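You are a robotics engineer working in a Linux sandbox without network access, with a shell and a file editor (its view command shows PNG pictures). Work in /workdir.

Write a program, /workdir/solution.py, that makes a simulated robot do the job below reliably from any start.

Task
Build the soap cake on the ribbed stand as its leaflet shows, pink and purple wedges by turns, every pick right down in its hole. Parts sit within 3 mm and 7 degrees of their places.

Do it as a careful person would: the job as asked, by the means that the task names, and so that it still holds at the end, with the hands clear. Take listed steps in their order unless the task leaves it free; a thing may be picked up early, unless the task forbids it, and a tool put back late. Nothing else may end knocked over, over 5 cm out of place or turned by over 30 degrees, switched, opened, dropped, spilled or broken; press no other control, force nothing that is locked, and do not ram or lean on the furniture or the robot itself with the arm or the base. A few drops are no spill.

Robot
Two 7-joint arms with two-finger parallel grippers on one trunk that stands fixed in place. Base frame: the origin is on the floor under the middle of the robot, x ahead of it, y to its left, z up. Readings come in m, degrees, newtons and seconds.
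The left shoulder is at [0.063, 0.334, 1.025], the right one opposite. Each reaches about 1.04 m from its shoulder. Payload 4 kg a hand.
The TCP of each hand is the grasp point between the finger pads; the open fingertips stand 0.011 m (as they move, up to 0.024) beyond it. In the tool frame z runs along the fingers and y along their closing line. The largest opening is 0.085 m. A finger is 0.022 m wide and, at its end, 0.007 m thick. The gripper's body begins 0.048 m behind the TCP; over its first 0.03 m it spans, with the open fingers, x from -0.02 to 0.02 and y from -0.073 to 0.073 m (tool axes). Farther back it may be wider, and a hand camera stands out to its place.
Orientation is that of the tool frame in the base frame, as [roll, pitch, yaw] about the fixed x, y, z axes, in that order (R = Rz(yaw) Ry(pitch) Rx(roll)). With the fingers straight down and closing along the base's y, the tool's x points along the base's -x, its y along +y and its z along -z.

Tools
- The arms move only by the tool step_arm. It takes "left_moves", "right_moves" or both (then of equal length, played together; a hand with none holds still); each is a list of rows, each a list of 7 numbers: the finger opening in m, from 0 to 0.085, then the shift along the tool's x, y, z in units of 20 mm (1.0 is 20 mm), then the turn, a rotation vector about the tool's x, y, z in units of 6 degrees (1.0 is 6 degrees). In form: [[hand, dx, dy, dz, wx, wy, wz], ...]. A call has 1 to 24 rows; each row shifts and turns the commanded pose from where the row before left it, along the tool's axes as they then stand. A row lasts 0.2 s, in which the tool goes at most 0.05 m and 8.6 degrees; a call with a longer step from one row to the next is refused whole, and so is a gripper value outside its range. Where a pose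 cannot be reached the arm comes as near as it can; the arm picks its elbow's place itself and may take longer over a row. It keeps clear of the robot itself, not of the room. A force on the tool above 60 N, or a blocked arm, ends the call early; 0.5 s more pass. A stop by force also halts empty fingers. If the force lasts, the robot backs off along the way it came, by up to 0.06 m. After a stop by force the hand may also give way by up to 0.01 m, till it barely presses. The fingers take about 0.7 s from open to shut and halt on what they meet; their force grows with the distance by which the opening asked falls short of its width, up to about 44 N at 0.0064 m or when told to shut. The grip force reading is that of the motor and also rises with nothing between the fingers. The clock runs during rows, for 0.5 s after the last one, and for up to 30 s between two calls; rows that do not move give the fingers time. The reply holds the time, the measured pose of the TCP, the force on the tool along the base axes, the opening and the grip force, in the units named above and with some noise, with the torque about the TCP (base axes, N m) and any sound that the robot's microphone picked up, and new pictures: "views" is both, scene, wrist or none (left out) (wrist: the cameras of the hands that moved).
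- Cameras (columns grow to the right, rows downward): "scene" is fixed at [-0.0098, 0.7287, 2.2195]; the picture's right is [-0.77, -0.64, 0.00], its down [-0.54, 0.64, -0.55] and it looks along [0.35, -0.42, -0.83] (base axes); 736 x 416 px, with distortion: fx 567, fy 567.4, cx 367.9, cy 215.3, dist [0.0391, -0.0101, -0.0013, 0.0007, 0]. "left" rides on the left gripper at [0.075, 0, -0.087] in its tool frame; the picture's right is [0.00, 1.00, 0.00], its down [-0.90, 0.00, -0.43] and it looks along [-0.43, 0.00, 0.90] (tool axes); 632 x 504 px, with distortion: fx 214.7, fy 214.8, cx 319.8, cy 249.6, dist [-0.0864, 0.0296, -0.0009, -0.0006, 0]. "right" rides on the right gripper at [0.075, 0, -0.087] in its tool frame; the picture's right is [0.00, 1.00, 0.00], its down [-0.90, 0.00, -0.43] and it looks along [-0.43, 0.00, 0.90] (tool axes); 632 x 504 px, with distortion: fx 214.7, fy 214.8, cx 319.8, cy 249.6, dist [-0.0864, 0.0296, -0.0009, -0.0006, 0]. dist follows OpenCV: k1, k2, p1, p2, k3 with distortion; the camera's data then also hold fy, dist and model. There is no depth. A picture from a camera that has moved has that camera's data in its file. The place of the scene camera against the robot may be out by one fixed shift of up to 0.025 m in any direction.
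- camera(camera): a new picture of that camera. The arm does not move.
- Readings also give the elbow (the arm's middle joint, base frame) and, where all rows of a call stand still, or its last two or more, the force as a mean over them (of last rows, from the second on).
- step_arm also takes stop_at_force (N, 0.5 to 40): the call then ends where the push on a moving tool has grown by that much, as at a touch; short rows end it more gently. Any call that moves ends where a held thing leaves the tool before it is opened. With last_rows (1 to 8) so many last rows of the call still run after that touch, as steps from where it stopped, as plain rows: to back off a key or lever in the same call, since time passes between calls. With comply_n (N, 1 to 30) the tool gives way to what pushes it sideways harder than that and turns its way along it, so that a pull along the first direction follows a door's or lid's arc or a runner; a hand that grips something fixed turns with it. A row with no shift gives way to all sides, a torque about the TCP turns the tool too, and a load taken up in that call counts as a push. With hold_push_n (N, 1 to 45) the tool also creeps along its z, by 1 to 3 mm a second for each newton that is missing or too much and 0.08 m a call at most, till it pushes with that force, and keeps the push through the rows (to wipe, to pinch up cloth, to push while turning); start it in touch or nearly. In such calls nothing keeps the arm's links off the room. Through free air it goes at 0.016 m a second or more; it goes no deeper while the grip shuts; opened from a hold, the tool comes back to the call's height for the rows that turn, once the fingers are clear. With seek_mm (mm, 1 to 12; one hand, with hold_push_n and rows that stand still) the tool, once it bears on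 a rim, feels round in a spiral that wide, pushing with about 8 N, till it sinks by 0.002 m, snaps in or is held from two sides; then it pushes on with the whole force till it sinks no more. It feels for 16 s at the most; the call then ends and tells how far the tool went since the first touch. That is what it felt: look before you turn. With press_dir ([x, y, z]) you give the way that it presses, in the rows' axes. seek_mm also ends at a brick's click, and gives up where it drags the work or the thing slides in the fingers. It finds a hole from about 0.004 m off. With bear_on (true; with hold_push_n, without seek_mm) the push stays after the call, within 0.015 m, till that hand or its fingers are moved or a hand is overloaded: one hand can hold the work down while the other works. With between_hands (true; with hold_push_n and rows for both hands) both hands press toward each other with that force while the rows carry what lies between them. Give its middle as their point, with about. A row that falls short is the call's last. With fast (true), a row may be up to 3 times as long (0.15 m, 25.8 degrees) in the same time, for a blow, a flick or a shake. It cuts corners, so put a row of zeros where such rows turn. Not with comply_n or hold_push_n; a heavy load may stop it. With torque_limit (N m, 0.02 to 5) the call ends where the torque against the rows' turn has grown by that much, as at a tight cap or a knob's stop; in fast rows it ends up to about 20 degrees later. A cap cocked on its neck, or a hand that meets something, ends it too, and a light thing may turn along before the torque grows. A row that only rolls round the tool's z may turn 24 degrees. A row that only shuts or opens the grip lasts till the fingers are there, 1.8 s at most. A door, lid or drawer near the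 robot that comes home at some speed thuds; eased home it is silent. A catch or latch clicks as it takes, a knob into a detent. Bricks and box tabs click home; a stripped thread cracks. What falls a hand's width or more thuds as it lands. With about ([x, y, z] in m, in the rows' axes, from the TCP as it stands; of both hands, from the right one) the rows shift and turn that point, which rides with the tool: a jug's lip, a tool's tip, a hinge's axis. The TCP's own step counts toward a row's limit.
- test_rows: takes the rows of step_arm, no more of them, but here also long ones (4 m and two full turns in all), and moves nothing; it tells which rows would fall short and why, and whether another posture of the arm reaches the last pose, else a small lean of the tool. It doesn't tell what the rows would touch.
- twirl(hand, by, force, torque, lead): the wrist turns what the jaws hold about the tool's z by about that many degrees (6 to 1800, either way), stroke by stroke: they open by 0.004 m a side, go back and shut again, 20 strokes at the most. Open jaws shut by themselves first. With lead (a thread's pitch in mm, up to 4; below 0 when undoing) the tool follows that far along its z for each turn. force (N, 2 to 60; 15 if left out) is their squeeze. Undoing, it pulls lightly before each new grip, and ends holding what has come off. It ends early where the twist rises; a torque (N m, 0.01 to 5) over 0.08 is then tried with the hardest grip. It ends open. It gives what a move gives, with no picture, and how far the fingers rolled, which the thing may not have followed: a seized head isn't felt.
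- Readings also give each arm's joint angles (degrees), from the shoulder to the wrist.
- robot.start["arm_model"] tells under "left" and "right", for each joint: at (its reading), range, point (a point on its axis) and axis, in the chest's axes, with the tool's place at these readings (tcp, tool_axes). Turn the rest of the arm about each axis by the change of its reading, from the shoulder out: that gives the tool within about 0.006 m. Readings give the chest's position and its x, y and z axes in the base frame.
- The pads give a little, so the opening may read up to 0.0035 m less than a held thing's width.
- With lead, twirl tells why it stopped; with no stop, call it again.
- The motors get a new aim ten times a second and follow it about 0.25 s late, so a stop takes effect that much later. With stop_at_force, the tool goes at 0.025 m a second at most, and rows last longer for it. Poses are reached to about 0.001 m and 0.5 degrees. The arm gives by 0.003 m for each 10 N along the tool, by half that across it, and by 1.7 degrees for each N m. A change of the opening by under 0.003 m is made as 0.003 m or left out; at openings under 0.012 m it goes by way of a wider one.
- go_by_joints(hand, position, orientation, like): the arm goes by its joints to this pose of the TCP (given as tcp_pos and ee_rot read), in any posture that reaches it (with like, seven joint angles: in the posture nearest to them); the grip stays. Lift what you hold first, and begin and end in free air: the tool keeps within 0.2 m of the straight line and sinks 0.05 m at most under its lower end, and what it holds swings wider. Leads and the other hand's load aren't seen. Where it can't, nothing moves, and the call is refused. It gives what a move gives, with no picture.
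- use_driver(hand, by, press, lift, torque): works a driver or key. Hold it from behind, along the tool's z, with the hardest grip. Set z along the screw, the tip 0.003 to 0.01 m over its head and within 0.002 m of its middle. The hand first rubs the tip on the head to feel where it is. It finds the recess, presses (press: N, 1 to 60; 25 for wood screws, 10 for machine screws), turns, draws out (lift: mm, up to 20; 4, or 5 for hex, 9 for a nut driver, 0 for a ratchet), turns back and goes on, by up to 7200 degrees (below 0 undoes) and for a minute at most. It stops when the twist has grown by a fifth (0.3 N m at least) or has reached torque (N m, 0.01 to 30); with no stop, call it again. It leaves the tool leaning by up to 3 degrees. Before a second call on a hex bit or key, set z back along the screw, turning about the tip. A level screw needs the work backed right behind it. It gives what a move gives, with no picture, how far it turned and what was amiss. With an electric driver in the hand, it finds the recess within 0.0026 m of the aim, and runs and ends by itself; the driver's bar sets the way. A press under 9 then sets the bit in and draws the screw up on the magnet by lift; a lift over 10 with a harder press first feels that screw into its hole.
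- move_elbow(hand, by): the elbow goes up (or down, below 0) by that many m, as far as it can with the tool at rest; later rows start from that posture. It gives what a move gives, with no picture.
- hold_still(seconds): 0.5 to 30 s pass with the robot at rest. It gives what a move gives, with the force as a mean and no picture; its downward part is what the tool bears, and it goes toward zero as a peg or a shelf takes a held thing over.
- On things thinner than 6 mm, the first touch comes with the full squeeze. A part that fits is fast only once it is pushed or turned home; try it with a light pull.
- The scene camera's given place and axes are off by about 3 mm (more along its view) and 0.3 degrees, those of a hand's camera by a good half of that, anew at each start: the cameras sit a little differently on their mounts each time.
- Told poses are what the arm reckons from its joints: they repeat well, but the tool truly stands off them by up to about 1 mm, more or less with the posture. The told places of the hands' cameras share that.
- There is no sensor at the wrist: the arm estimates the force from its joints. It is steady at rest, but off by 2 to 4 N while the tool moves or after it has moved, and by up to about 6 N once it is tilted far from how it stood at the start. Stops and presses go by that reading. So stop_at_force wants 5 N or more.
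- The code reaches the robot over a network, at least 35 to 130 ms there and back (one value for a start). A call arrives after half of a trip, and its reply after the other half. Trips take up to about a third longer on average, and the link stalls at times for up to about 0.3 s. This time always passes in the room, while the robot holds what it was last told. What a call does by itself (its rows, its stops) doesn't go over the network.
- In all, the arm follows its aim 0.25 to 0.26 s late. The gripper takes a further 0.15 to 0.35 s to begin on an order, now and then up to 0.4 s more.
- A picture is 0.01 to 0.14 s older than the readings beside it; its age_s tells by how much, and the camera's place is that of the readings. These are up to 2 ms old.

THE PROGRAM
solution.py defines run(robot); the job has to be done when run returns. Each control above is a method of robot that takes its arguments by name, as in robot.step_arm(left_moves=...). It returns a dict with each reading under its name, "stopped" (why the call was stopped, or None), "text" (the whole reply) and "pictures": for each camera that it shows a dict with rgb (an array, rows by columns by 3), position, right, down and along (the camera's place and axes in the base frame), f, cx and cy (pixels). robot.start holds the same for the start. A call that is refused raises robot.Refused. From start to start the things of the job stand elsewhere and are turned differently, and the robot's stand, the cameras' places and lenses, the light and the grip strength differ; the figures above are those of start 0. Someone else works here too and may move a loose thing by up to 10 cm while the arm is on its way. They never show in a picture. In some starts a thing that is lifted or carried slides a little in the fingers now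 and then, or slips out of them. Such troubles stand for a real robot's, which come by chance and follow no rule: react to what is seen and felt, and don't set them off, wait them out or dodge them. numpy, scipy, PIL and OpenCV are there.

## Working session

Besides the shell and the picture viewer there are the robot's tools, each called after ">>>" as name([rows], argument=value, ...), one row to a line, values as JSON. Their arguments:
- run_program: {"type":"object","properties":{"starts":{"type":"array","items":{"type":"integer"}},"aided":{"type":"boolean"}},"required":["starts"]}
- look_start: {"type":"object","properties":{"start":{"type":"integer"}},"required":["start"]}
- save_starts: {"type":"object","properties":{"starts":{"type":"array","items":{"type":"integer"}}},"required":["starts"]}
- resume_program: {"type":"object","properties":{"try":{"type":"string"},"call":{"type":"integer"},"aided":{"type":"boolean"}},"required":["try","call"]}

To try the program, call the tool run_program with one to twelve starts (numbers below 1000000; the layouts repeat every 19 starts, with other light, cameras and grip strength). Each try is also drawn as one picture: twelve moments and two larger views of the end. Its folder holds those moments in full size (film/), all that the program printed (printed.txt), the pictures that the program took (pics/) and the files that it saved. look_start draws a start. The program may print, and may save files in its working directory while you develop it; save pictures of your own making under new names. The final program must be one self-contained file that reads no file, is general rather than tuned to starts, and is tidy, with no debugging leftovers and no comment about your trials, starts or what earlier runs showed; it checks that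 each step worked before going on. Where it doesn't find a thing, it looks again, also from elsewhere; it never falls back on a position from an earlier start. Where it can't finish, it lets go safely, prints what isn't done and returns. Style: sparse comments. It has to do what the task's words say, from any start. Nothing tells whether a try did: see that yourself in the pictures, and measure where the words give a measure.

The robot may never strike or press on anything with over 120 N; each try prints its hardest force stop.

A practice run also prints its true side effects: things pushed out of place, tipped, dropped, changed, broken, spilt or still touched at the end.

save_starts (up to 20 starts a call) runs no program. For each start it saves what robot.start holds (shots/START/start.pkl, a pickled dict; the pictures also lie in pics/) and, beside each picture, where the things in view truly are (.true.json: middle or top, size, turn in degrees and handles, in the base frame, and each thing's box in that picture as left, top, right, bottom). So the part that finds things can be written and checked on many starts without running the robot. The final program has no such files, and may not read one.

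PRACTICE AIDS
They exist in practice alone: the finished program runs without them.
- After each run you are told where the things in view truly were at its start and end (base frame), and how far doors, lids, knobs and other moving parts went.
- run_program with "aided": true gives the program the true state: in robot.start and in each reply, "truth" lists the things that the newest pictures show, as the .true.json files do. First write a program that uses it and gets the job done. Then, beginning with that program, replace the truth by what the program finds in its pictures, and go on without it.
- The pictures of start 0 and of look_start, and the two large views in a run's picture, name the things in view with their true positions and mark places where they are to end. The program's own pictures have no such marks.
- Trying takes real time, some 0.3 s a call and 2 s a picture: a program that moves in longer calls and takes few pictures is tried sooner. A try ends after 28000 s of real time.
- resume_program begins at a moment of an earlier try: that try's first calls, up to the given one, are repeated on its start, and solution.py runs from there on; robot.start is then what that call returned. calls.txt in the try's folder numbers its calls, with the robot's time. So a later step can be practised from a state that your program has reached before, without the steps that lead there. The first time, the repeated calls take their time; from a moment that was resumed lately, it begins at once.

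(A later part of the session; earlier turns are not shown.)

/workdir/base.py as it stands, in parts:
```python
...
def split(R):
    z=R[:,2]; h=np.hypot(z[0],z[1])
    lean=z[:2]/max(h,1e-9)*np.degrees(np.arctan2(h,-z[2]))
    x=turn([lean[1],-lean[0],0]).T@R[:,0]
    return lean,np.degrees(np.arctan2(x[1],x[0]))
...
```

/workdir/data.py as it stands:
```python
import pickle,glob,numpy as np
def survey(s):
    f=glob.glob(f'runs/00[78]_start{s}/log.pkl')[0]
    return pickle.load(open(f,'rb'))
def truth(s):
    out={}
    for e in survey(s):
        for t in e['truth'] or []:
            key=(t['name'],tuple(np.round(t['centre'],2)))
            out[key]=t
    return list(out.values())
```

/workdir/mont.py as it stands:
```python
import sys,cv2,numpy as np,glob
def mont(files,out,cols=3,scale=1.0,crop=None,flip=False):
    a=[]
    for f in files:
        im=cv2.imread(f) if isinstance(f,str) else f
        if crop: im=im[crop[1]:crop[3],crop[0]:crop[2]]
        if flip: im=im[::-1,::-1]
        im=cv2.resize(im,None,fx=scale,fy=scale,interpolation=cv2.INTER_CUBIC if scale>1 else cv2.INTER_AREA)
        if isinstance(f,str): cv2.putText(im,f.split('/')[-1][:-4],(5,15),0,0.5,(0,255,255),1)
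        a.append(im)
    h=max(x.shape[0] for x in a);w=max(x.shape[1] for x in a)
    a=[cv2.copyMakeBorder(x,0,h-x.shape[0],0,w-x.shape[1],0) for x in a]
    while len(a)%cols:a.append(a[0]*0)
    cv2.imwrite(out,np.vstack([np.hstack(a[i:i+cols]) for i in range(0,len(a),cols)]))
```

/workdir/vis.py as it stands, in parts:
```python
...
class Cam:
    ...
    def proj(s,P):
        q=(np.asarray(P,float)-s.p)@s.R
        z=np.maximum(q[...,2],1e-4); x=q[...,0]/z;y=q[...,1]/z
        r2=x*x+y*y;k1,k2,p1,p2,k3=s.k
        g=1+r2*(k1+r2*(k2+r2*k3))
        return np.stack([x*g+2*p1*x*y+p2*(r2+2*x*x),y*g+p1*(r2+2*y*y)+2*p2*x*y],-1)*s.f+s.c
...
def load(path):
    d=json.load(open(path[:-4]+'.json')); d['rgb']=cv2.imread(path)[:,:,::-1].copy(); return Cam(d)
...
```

>>> run_program(starts=[2], aided=true)

```text
start 2: the program ran to its end; ended at 44 s after 21 calls; force stops 0; side effects: cake peony pink2 is still touched; picture: runs/009_start2/film.png
truly, at the start (base frame, m): pink soap wedge middle [0.572, -0.004, 0.762], turned 5.0 degrees; cream soap peony middle [0.876, -0.021, 0.755], turned -130.0 degrees; pink soap wedge middle [0.601, 0.072, 0.762], turned 178.0 degrees; cream soap peony middle [0.671, 0.119, 0.761], turned -21.0 degrees; pink soap wedge middle [0.597, 0.147, 0.762], turned 3.0 degrees; cream soap peony middle [0.673, 0.269, 0.755], turned 56.0 degrees; pink soap wedge middle [0.593, 0.223, 0.762], turned 178.0 degrees; cream soap peony middle [0.873, 0.206, 0.755], turned 7.0 degrees; purple soap wedge middle [0.586, -0.157, 0.762], turned 0.0 degrees; red soap peony middle [0.688, -0.25, 0.761], turned -90.0 degrees; purple soap wedge middle [0.601, -0.242, 0.762], turned 178.0 degrees; red soap peony middle [0.552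, -0.31, 0.755], turned 126.0 degrees; purple soap wedge middle [0.581, -0.381, 0.762], turned 2.0 degrees; red soap peony middle [0.836, -0.213, 0.755], turned -132.0 degrees; purple soap wedge middle [0.57, -0.502, 0.762], turned 3.0 degrees; red soap peony middle [0.791, -0.344, 0.753], turned 85.0 degrees
truly, at the end (base frame, m): pink soap wedge middle [0.572, -0.004, 0.762], turned 5.0 degrees; cream soap peony middle [0.876, -0.021, 0.755], turned -130.0 degrees; pink soap wedge middle [0.601, 0.072, 0.762], turned 178.0 degrees; cream soap peony middle [0.671, 0.119, 0.761], turned -21.0 degrees; pink soap wedge middle [0.597, 0.147, 0.762], turned 3.0 degrees; cream soap peony middle [0.55, 0.004, 0.982], turned 0.0 degrees; pink soap wedge middle [0.593, 0.223, 0.762], turned 178.0 degrees; cream soap peony middle [0.873, 0.206, 0.755], turned 7.0 degrees; purple soap wedge middle [0.586, -0.157, 0.762], turned 0.0 degrees; red soap peony middle [0.688, -0.25, 0.761], turned -90.0 degrees; purple soap wedge middle [0.601, -0.242, 0.762], turned 178.0 degrees; red soap peony middle [0.552, -0.31, 0.755], turned 126.0 degrees; purple soap wedge middle [0.581, -0.381, 0.762], turned 2.0 degrees; red soap peony middle [0.836, -0.213, 0.755], turned -132.0 degrees; purple soap wedge middle [0.57, -0.502, 0.762], turned 3.0 degrees; red soap peony middle [0.791, -0.344, 0.753], turned 85.0 degrees
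err [0.2 0.  0.3] [ 0.2 -0.1  0. ] t 19.6 [1.2 0.  1.2]
w 0.0324
L [-34.5  80.3 -66.4  95.9 -41.3  39.7 130.2] err [ 0.5  0.6 -0.5] [ 0.1  0.2 -0.1] t 27.1
0.12 R [-30.   61.7 -30.4  94.6 -64.5  74.4  55.7] err [ 0.9 -0.6  0.9] [ 0.2  0.3 -0. ] t 31.3 [-0.2  1.7  1.5]
0.08 R [-26.4  62.  -32.   95.8 -67.5  70.5  57.3] err [-0.4  0.2 -0.3] [ 0.1 -0.1  0. ] t 32.9 [-0.9  1.7  2.6]
0.05 R [-23.7  62.3 -33.3  96.2 -70.   67.6  58.4] err [-0.1  0.3 -0.1] [ 0.1 -0.1  0. ] t 34.3 [-2.2  0.7  1.5]
0.03 R [-21.9  62.5 -34.1  96.4 -71.6  65.8  59.1] err [-0.2 -0.1  0. ] [ 0.1 -0.1  0. ] t 35.4 [-1.5  0.3  1.1]
0.017 R [-20.6  62.3 -34.5  96.4 -72.6  64.4  59. ] err [ 0.6 -0.5  0.3] [-0.4 -0.   0.1] t 36.6 [-1.3  0.2  0. ]
oint angles: [-34.5, 80.3, -66.4, 95.9, -41.2, 39.6, 130.1]
left_elbow: [0.3961, 0.5719, 1.101]
right_tcp_pos: [0.5506, -0.0175, 0.9803]
right_ee_rot: [-90.4, 0.1, 0.0]
right_force: [-1.3, 0.2, 0.0]
right_mean force: [-1.29, 0.41, 0.01]
right_wrist_torque: [0.04, -0.26, 0.02]
right_gripper_width: 0.0552
right_finger_force: 0.1
right_joint angles: [-20.6, 62.3, -34.5, 96.4, -72.6, 64.4, 59.0]
right_elbow: [0.4049, -0.467, 1.2239]
right joints allow a turn about the tool's z of: [230.0, -220.0]
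chest position: [-0.0, 0.0002, 1.0248]
chest axes: [[1.0, 0.0, 0.0], [0.0, 1.0, 0.0], [0.0, 0.0, 1.0]]
w 0.0324 [-1.6 -1.3  0.3] [4.8, -1.6, 1.3]
w 0.0324
```

```bash
cd /workdir && python -c "
from mont import mont
import glob,cv2
f=sorted(glob.glob('runs/009_start2/pics/*t.png'))[2:]
print(f)
mont(f,'v/a.png',3,1.0,(0,60,632,460))
"
```

```text
['runs/009_start2/pics/005_left.png', 'runs/009_start2/pics/007_left.png', 'runs/009_start2/pics/010_left.png', 'runs/009_start2/pics/013_left.png', 'runs/009_start2/pics/017_right.png', 'runs/009_start2/pics/020_right.png', 'runs/009_start2/pics/023_left.png', 'runs/009_start2/pics/026_left.png', 'runs/009_start2/pics/027_right.png']
```

View /workdir/v/a.png

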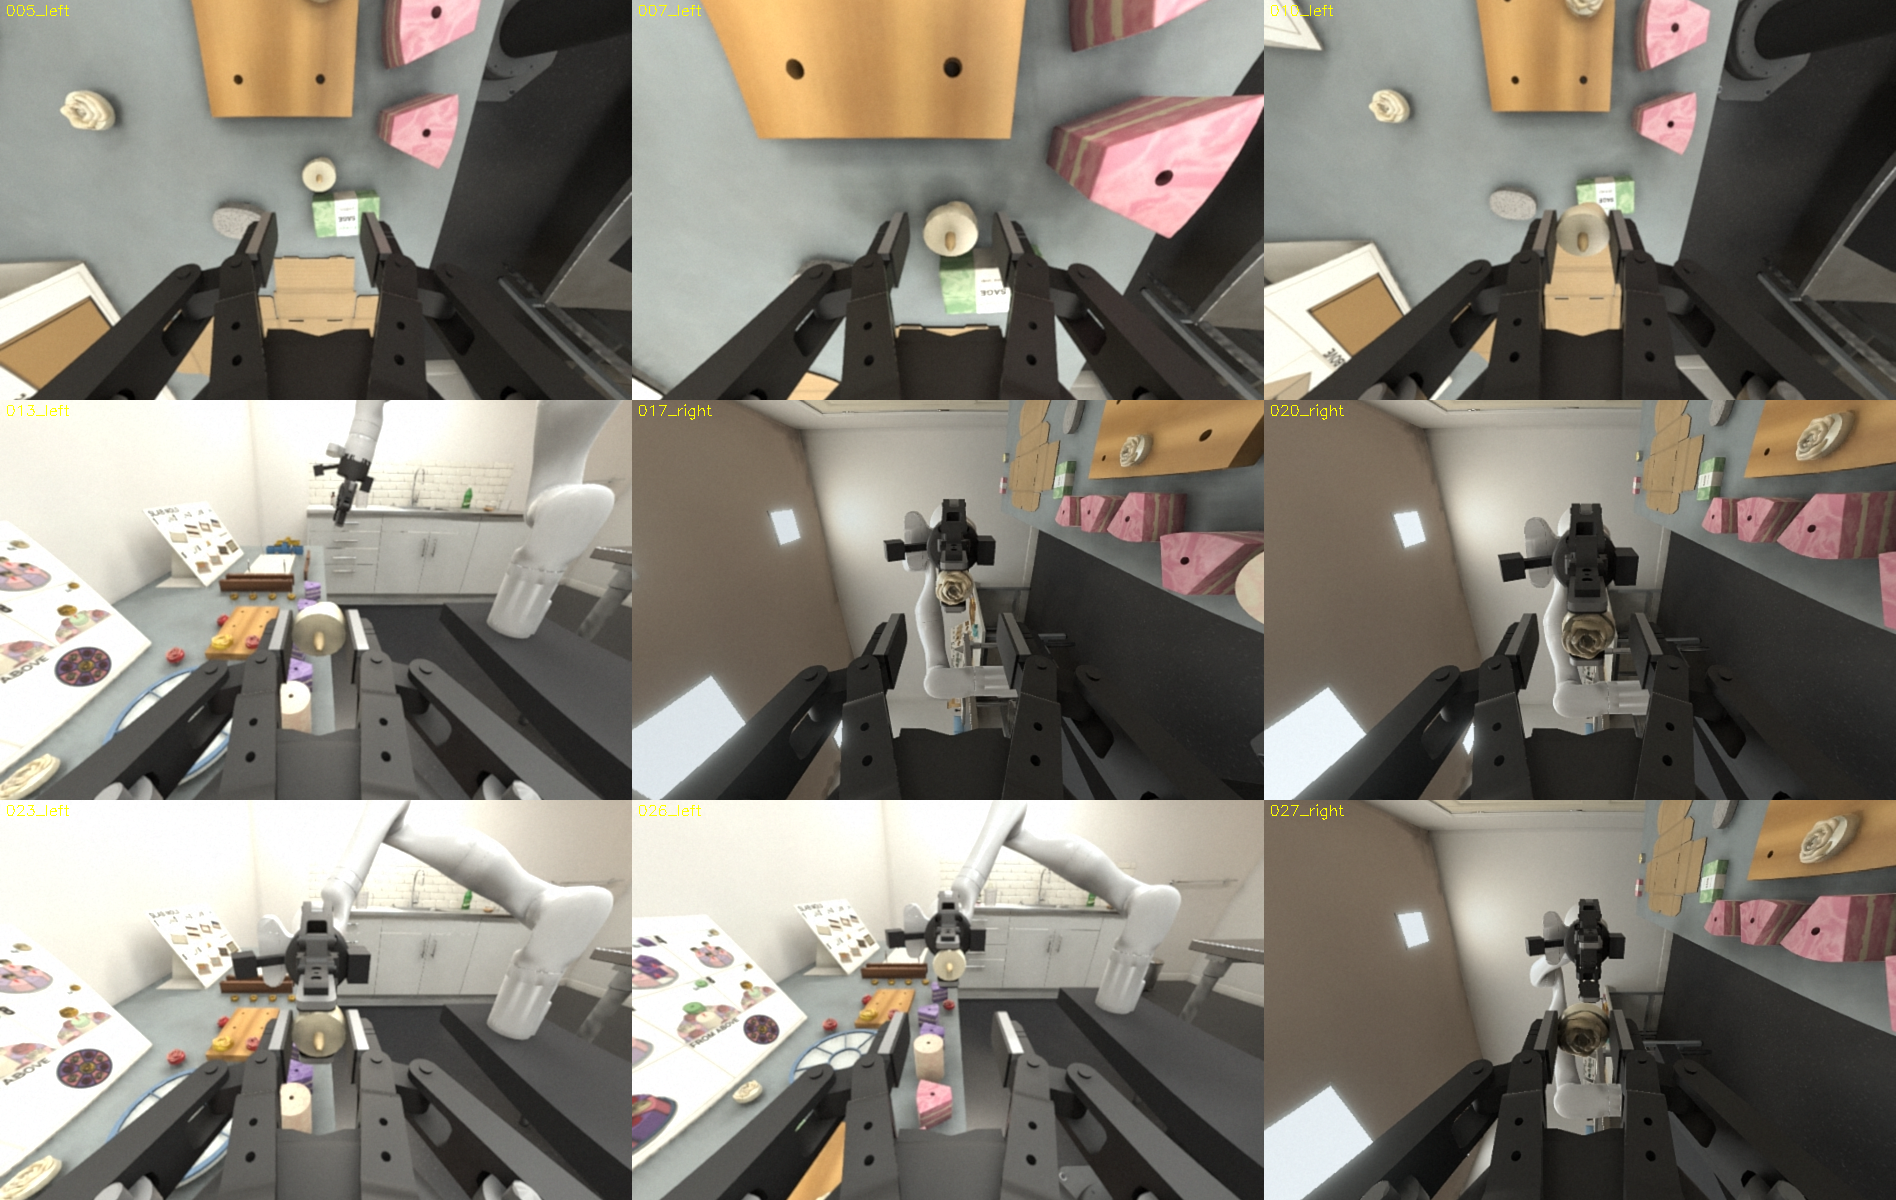

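```bash
cd /workdir && cat > c1.py <<'E'
from data import *
from vis import *
def white(c):
    g=np.stack(np.meshgrid(np.arange(0.53,0.95,0.01),np.arange(-0.5,0.5,0.01),[0.74]),-1).reshape(-1,3)
    q=(g-c.p)@c.R; g=g[(q[:,2]>0.02)&(np.hypot(q[:,0],q[:,1])<1.7*q[:,2])]
    uv=c.proj(g).round().astype(int); ok=(uv[:,0]>=0)&(uv[:,0]<632)&(uv[:,1]>=0)&(uv[:,1]<275)
    px=np.log(cv2.blur(c.rgb,(3,3))[uv[ok,1],uv[ok,0]]+4.)
    ch=px-px.mean(1,keepdims=True); m=np.array([-0.03,0,0.03]);l=np.median(px.mean(1))
    for r in (0.15,0.08,0.05,0.04):
        k=(np.linalg.norm(ch-m,axis=1)<r)&(abs(px.mean(1)-l)<0.5)
        m=np.median(ch[k],0);l=np.median(px[k].mean(1))
    return m+l,k.mean()
def feat(c):
    w,_=white(c); x=np.log(c.rgb+4.)-w
    return np.stack([x[...,0]-x[...,1],(x[...,0]+x[...,1])/2-x[...,2],x.mean(-1)],-1)
if __name__=='__main__':
    S={}
    allp=[]
    for s in range(19):
        T=truth(s);ws=[]
        for e in survey(s)[2:]:
            c=Cam(e['pic']);F=feat(c);w,fr=white(c);ws.append((*np.exp(w).round().astype(int),round(fr,2)))
            allp.append(np.c_[F[:275:3,::3].reshape(-1,3),c.rgb[:275:3,::3].reshape(-1,3)])
            for t in T:
                P=np.array(t['centre'])
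                if 'wedge' in t['name']: pts=P+np.random.randn(60,3)*[0.007,0.007,0]+[0,0,0.023]
                elif 'peony' in t['name']: pts=P+[0,0,0.004]+np.clip(np.random.randn(60,3),-1.5,1.5)*[0.007,0.007,0.002]
                else: continue
                q=(P-c.p)@c.R
                if q[2]<0.02 or np.hypot(q[0],q[1])>1.2*q[2]: continue
                uv=c.proj(pts).round().astype(int)
                if uv.min()<0 or uv[:,0].max()>631 or uv[:,1].max()>275: continue
                S.setdefault(t['name'].split()[0],[]).append(F[uv[:,1],uv[:,0]])
        print(s,[tuple(map(float,w)) for w in (ws[1],ws[7])],'minfrac',min(w[3] for w in ws))
    allp=np.concatenate(allp)
    def plot(X,col):
        im=np.zeros((600,600,3));n=np.zeros((600,600))
        u=np.clip((X[:,0]+0.6)*300,0,599).astype(int);v=np.clip(599-(X[:,1]+0.6)*300,0,599).astype(int)
        np.add.at(n,(v,u),1);np.add.at(im,(v,u),col)
        im=im/np.maximum(n,1)[...,None]*np.clip(np.log1p(n)/np.log(n.max()*0.002+6),0,1)[...,None]
        im=im.astype(np.uint8)[:,:,::-1].copy()
        for k in np.arange(-0.4,1.4,0.2):
            p=int((k+0.6)*300);cv2.line(im,(p,590),(p,599),(255,255,255));cv2.putText(im,f'{k:.1f}',(p-10,585),0,0.35,(255,255,255));cv2.putText(im,f'{k:.1f}',(0,603-p),0,0.35,(255,255,255))
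        cv2.drawMarker(im,(180,419),(255,255,255),cv2.MARKER_CROSS,600,1)
        return im
    ims=[plot(allp[:,:3],allp[:,3:]/allp[:,3:].max(1,keepdims=True).clip(1)*255)]
    for k,v in S.items(): v=np.concatenate(v);ims.append(plot(v,np.c_[np.clip(200+v[:,2]*200,0,255),np.full(len(v),200),np.clip(200-v[:,2]*200,0,255)]));cv2.putText(ims[-1],k,(300,20),0,0.7,(255,255,255))
    mont(ims,'v/a.png',3)
E
python c1.py
```

```text
0 [(184.0, 186.0, 182.0, 0.57), (160.0, 169.0, 169.0, 0.53)] minfrac 0.45
1 [(163.0, 175.0, 179.0, 0.59), (153.0, 154.0, 151.0, 0.56)] minfrac 0.53
2 [(175.0, 181.0, 175.0, 0.57), (133.0, 137.0, 132.0, 0.54)] minfrac 0.53
3 [(200.0, 197.0, 191.0, 0.62), (159.0, 160.0, 158.0, 0.56)] minfrac 0.49
4 [(163.0, 164.0, 159.0, 0.56), (173.0, 171.0, 169.0, 0.54)] minfrac 0.49
5 [(179.0, 184.0, 177.0, 0.59), (64.0, 66.0, 66.0, 0.55)] minfrac 0.45
6 [(152.0, 154.0, 151.0, 0.62), (120.0, 124.0, 125.0, 0.55)] minfrac 0.47
7 [(162.0, 158.0, 158.0, 0.62), (151.0, 156.0, 160.0, 0.55)] minfrac 0.47
8 [(134.0, 134.0, 129.0, 0.58), (114.0, 114.0, 110.0, 0.58)] minfrac 0.53
9 [(212.0, 215.0, 211.0, 0.62), (173.0, 186.0, 189.0, 0.52)] minfrac 0.46
10 [(176.0, 173.0, 169.0, 0.58), (152.0, 149.0, 145.0, 0.52)] minfrac 0.48
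11 [(163.0, 167.0, 159.0, 0.52), (165.0, 168.0, 162.0, 0.49)] minfrac 0.47
12 [(123.0, 126.0, 121.0, 0.52), (121.0, 121.0, 113.0, 0.55)] minfrac 0.51
13 [(160.0, 163.0, 161.0, 0.6), (178.0, 180.0, 174.0, 0.54)] minfrac 0.45
14 [(215.0, 211.0, 204.0, 0.53), (136.0, 141.0, 140.0, 0.48)] minfrac 0.47
15 [(159.0, 161.0, 153.0, 0.64), (147.0, 155.0, 154.0, 0.57)] minfrac 0.46
16 [(188.0, 191.0, 185.0, 0.6), (149.0, 155.0, 153.0, 0.52)] minfrac 0.47
17 [(141.0, 145.0, 148.0, 0.53), (162.0, 166.0, 174.0, 0.52)] minfrac 0.5
18 [(213.0, 212.0, 216.0, 0.61), (204.0, 218.0, 230.0, 0.45)] minfrac 0.43
```

View /workdir/v/a.png

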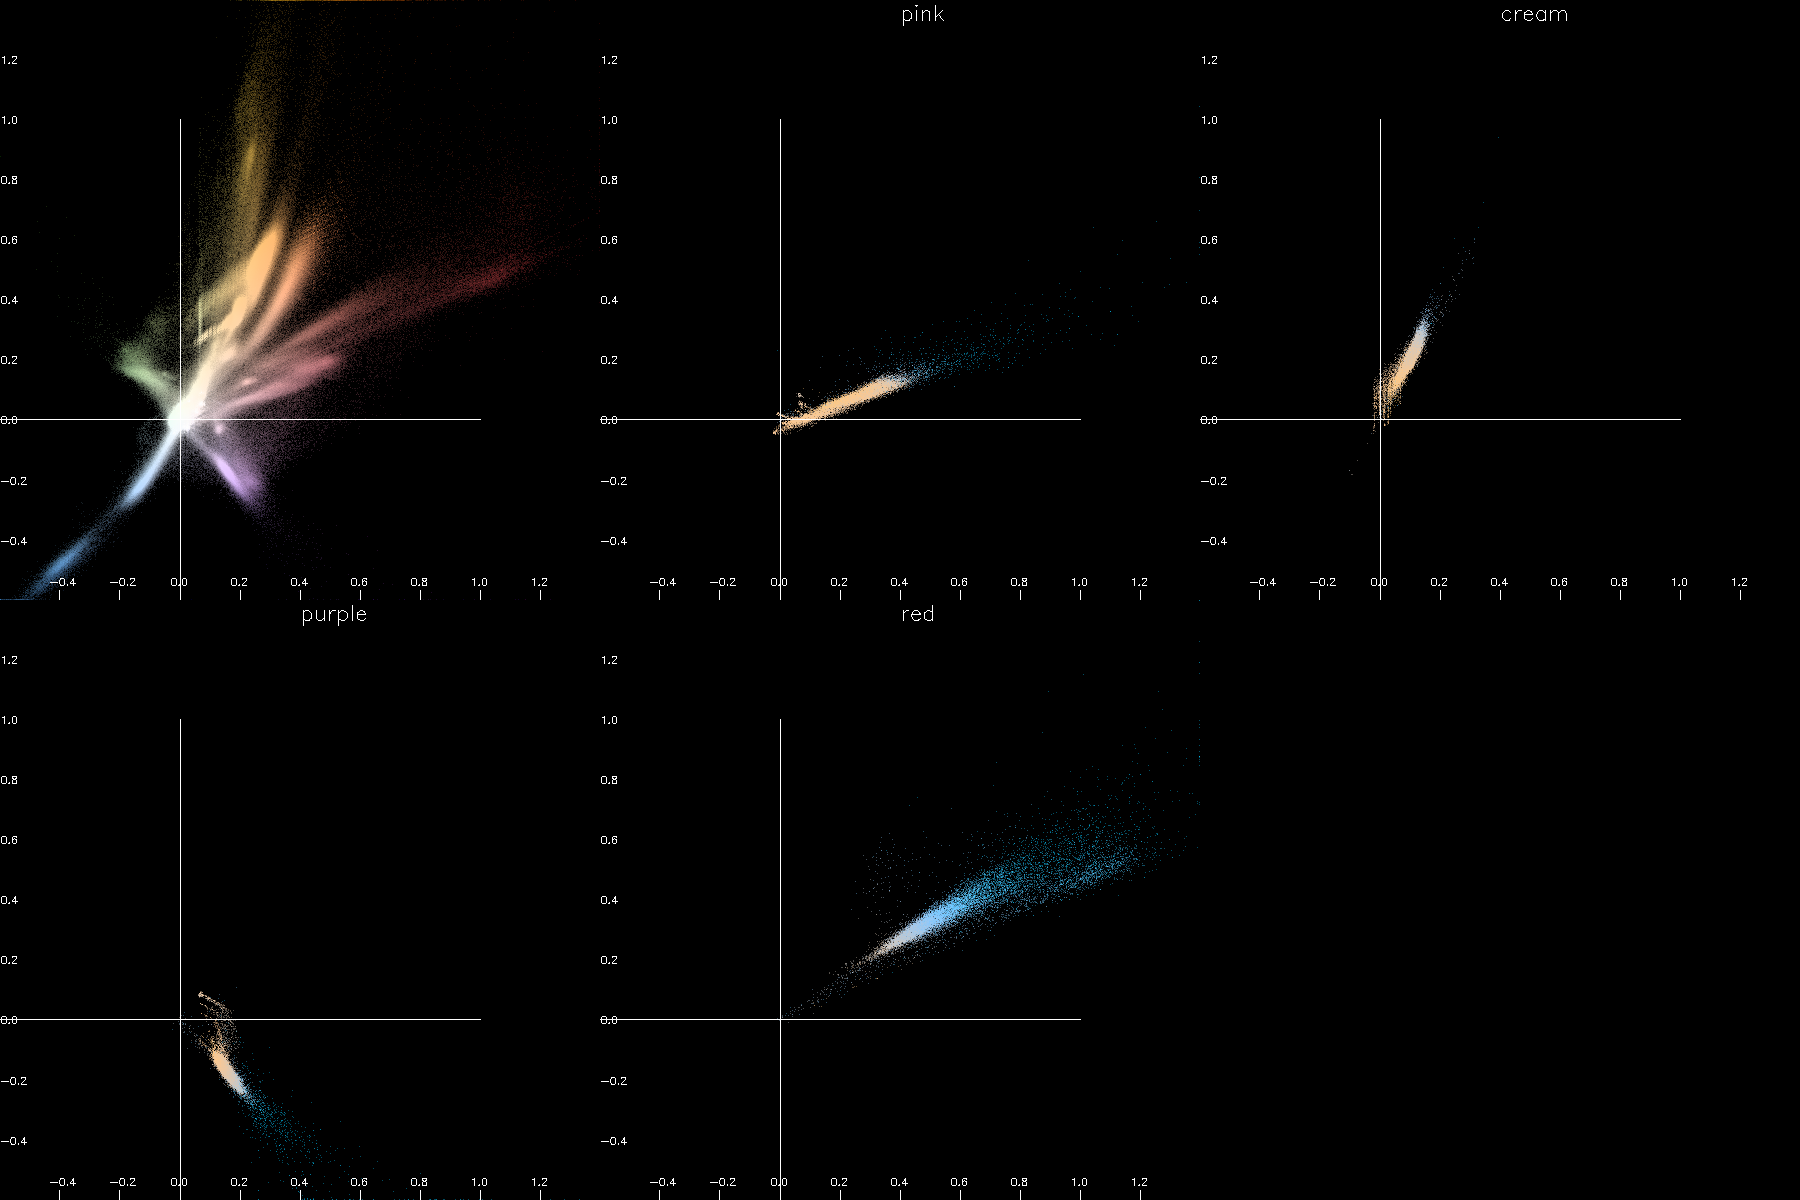

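```bash
mkdir -p /workdir/src && cd /workdir && cat > src/a_geom.py <<'E'
"""Builds the soap cake: wedges, peonies, core, green soap and big peony, in the leaflet's order."""
import copy
from functools import cached_property, lru_cache

import cv2
import numpy as np
from scipy import ndimage
from scipy.spatial import ConvexHull
from scipy.spatial.transform import Rotation

MM = 0.001
X, Y, Z = np.eye(3)


# ---------------------------------------------------------------- geometry

def unit(v):
    return v / np.maximum(np.linalg.norm(v, axis=-1, keepdims=True), 1e-12)


def wrap(degrees):
    return (degrees + 180) % 360 - 180


def ramp(value, low, high):
    return np.clip((value - low) / (high - low), 0, 1)


def shift(offset):
    offset = np.asarray(offset, float)
    pose = np.tile(np.eye(4), offset.shape[:-1] + (1, 1))
    pose[..., :3, 3] = offset
    return pose


def turn(axis, degrees=1.0):
    vector = np.radians(np.asarray(degrees, float))[..., None] * axis
    pose = shift(np.zeros(vector.shape))
    matrix = Rotation.from_rotvec(vector.reshape(-1, 3)).as_matrix()
    pose[..., :3, :3] = matrix.reshape(vector.shape + (3,))
    return pose


def turned(pose, rotation, centre):
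    return shift(centre) @ rotation @ shift(-centre) @ pose


def inverse(pose):
    return np.linalg.inv(pose)


def apply(pose, points):
    return points @ np.swapaxes(pose[..., :3, :3], -1, -2) + (pose[..., None, :3, 3] if pose.ndim > 2 else pose[:3, 3])


def origin(pose):
    return pose[..., :3, 3]


def rotation_vector(pose):
    return np.degrees(Rotation.from_matrix(pose[..., :3, :3]).as_rotvec())


def bearing(v):
    return np.degrees(np.arctan2(v[..., 1], v[..., 0]))


def angle(u, v):
    return np.degrees(np.arccos(np.clip(np.sum(unit(u) * unit(v), -1), -1, 1)))


def swing(u, v):
    """The shortest turn that takes direction u to direction v."""
    return turn(unit(np.cross(u, v)), angle(u, v))


def lattice(*axes):
    return np.stack(np.meshgrid(*axes, indexing='ij'), -1).astype(float)


class Solid:
    """A convex body."""

    def __init__(self, points):
        points = np.asarray(points, float).reshape(-1, 3)
        hull = ConvexHull(points)
        self.points = points[hull.vertices]
        self.planes = np.unique(hull.equations.round(6), axis=0)
        self.centre = (points.min(0) + points.max(0)) / 2
        self.radius = np.linalg.norm(points - self.centre, axis=1).max()

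    def distance(self, points, limit):
        """Signed distance of points from the body, up to the limit."""
        result = np.full(points.shape[:-1], limit)
        near = np.sum((points - self.centre) ** 2, -1) < (self.radius + limit) ** 2
        result[near] = np.minimum((points[near] @ self.planes[:, :3].T + self.planes[:, 3]).max(-1), limit)
        return result

    def hides(self, eye, points, margin):
        """Which of the points lie behind or inside the body, seen from the eye."""
        rays = points - eye
        share = np.clip(rays @ (self.centre - eye) / np.sum(rays ** 2, -1), 0, 1)
        near = np.linalg.norm(eye + rays * share[:, None] - self.centre, axis=1) < self.radius + margin
        if near.any():
            start = self.planes[:, :3] @ eye + self.planes[:, 3] - margin
            rate = rays[near] @ self.planes[:, :3].T
            cross = -start / np.where(abs(rate) < 1e-12, 1e-12, rate)
            enter = np.where(rate < 0, cross, 0).max(-1)
            leave = np.where(rate >= 0, cross, 1).min(-1)
            near[near] = np.maximum(enter, 0) < np.minimum(leave, 1)
        return near


def box(x, y, z):
    return Solid(lattice(x, y, z) * MM)


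def lathe(profile, sides=24):
    around = np.radians(np.arange(sides) * 360 / sides)
    grow = 1 + (np.pi / sides) ** 2 / 3
    return Solid([np.c_[grow * r * np.cos(around), grow * r * np.sin(around), np.full(sides, z)] * MM for r, z in profile])


def hidden(eye, points, bodies, margin=1.5 * MM):
    result = np.zeros(len(points), bool)
    for solid, pose in bodies:
        back = inverse(pose)
        result |= solid.hides(apply(back, eye), apply(back, points), margin)
    return result
E
cat > c2.py <<'E'
from c1 import *
import sys
def ramp(v,a,b): return np.clip((v-a)/(b-a),0,1)
COL=dict(pink=(16,8,0.12,0.65,0.7),purple=(-42,22,0.1,0.6,0.3),cream=(62,12,0.09,0.36,0.8),red=(29,8,0.45,2,0),core=(52,12,0.09,0.36,0.8),green=(133,25,0.09,0.5,0.5),yellow=(77,5,0.4,3,0),blue=(237,20,0.1,0.6,0),wood=(62,5,0.45,0.9,0))
def share(c,kind):
    w,_=white(c); rgb=cv2.GaussianBlur(c.rgb.astype(np.float32),(0,0),0.6)
    x=np.log(rgb+4.)-w; a=x[...,0]-x[...,1];b=(x[...,0]+x[...,1])/2-x[...,2];l=x.mean(-1)
    h,wd,lo,hi,gl=COL[kind];h=np.radians(h)
    al=a*np.cos(h)+b*np.sin(h);ac=b*np.cos(h)-a*np.sin(h)
    s=ramp(al,lo*0.5,lo)*ramp(al,hi*1.25,hi)*ramp(abs(ac)/(0.02+np.radians(wd)*abs(al)),1.5,0.8)*ramp(l,-1.3,-0.9)
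    glare=np.maximum(ramp(l,0.15,0.28),ramp(rgb.min(-1),235,248))*ramp(np.hypot(a,b),0.2,0.14)
    return np.maximum(s,gl*glare)
if __name__=='__main__':
    ims=[]
    pics=[(9,10),(5,10),(18,4)]
    cs=[Cam(survey(s)[i]['pic']) for s,i in pics]
    ims+=[c.rgb[:280,:,::-1] for c in cs]
    for ks in (('pink','green','purple'),('cream','yellow','blue'),('red','wood','core')):
        for c in cs: ims.append((np.stack([share(c,k) for k in ks[::-1]],-1)[:280]*255).astype(np.uint8))
    mont(ims,'v/a.png',3)
E
python c2.py
```

```text
(no output)
```

View /workdir/v/a.png

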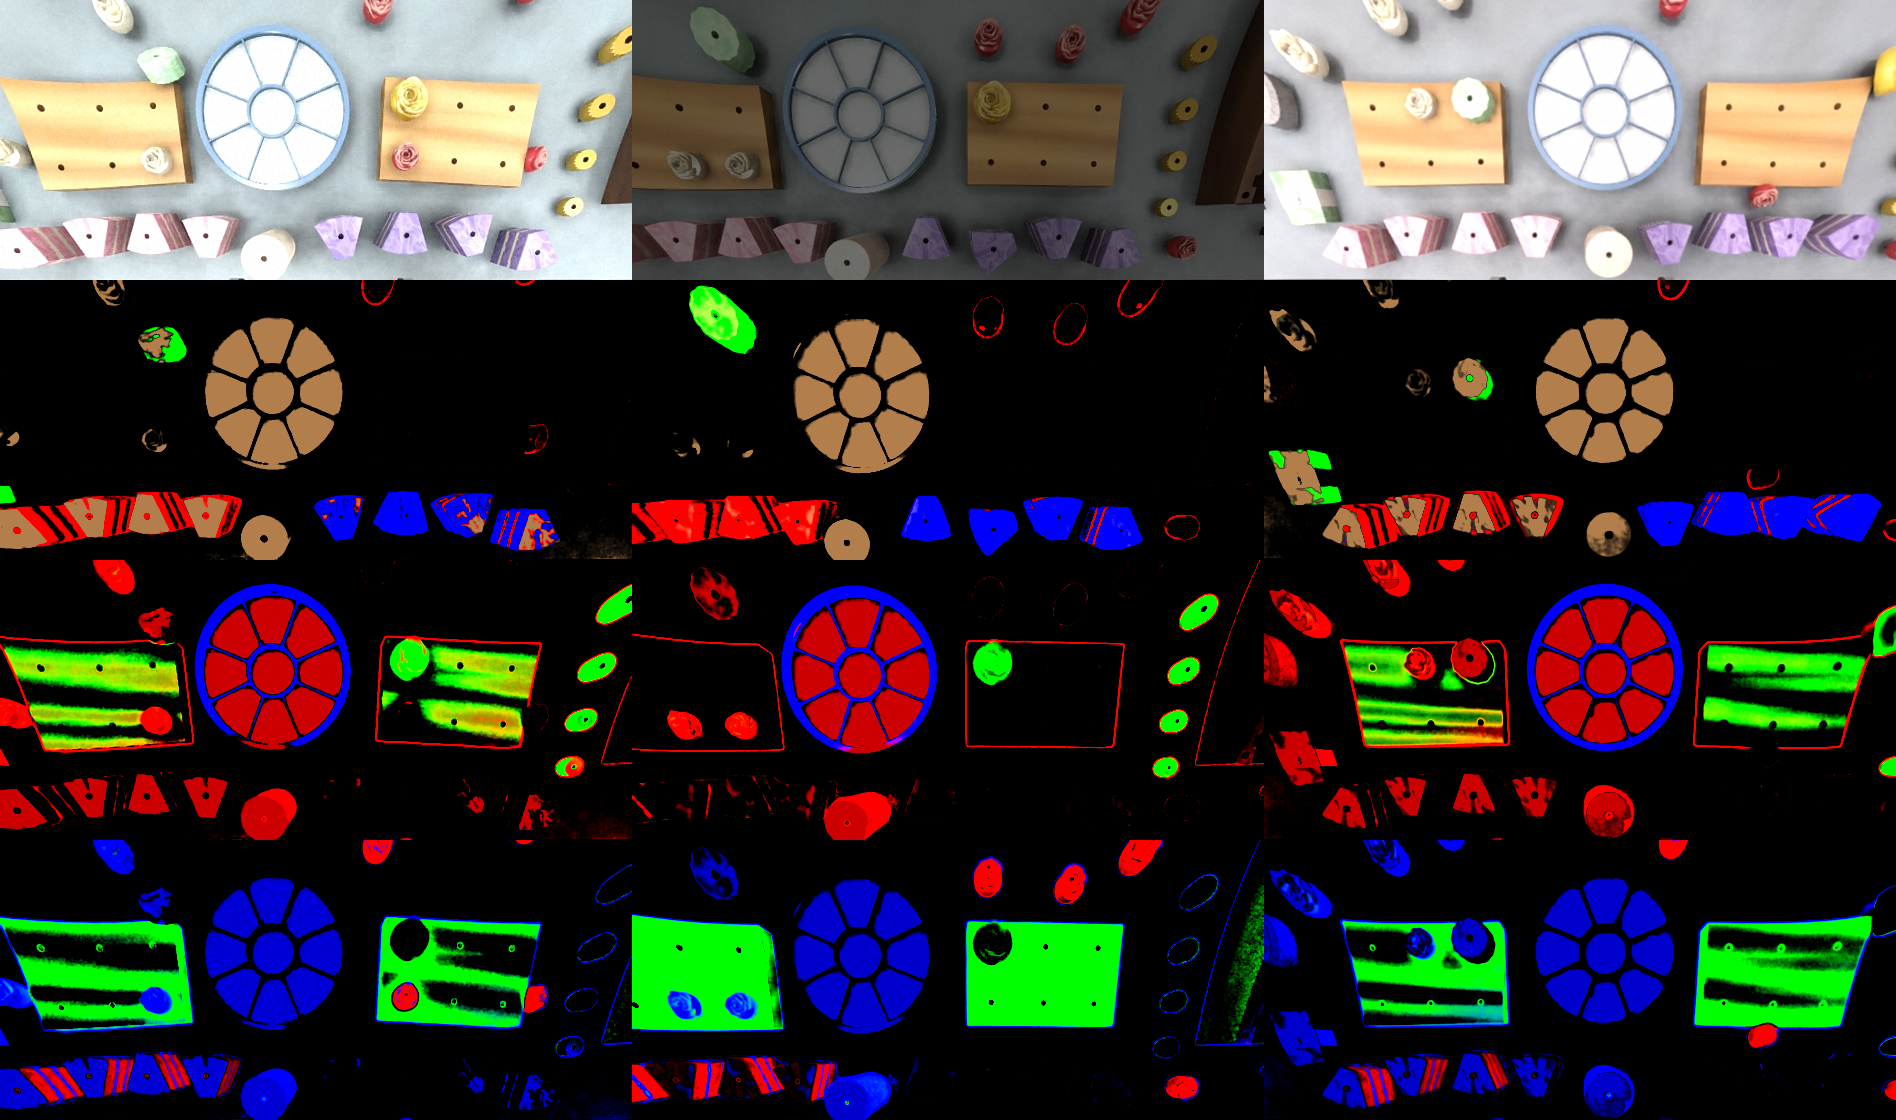

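```bash
cd /workdir && cat > c3.py <<'E'
from c1 import *
import glob
for s in (2,9):
    print(s,[tuple(np.exp(white(Cam(e['pic']))[0]).round().astype(int).tolist()) for e in survey(s)[2:]])
for f in sorted(glob.glob('runs/009_start2/pics/*_left.png'))[1:4]+sorted(glob.glob('runs/004_start0/pics/*_left.png'))[1:]:
    try: print(f[-12:],np.exp(white(load(f))[0]).round(),end=' ')
    except Exception as e: print(e)
# finger max image
ims=[]
for s in (2,5,9,18):
  for k in (0,1):
    a=np.stack([e['pic']['rgb'] for e in survey(s)[2+6*k:8+6*k]]).astype(np.float32)
    m=a.max(0); m=np.clip(m*200/np.percentile(m[260:300,280:360],50),0,255).astype(np.uint8)
    ims.append(m[265:365,170:470,::-1])
mont(ims,'v/a.png',2,3.0)
E
python c3.py
```

```text
2 [(168, 174, 168), (175, 181, 175), (185, 190, 184), (156, 162, 156), (161, 166, 160), (175, 181, 175), (133, 137, 132), (133, 137, 132), (158, 162, 157), (145, 150, 145), (155, 160, 154), (156, 161, 156)]
9 [(213, 216, 211), (212, 215, 211), (205, 207, 203), (144, 146, 142), (153, 155, 151), (181, 183, 179), (165, 177, 180), (173, 186, 189), (202, 216, 220), (159, 171, 174), (170, 183, 186), (139, 150, 152)]
005_left.png [162. 167. 161.] 007_left.png [171. 176. 169.] 010_left.png [161. 166. 160.] 005_left.png [147. 150. 146.] 007_left.png [nan nan nan] 009_left.png [nan nan nan] 012_left.png [151. 154. 150.] 015_left.png [161. 162. 157.] 018_left.png [141. 140. 135.] 020_left.png [155. 157. 152.] 022_left.png [158. 159. 154.] 026_left.png [102. 102.  99.] 028_left.png [147. 148. 144.] 031_left.png [122. 123. 120.] 033_left.png [161. 163. 158.] 037_left.png [154. 156. 151.] 039_left.png [155. 157. 152.] 
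numpy/_core/fromnumeric.py:3860: RuntimeWarning: Mean of empty slice.
  return _methods._mean(a, axis=axis, dtype=dtype,
numpy/_core/_methods.py:144: RuntimeWarning: invalid value encountered in scalar divide
  ret = ret.dtype.type(ret / rcount)
numpy/_core/_methods.py:136: RuntimeWarning: invalid value encountered in divide
  ret = um.true_divide(
/workdir/c1.py:12: RuntimeWarning: Mean of empty slice.
  return m+l,k.mean()
```

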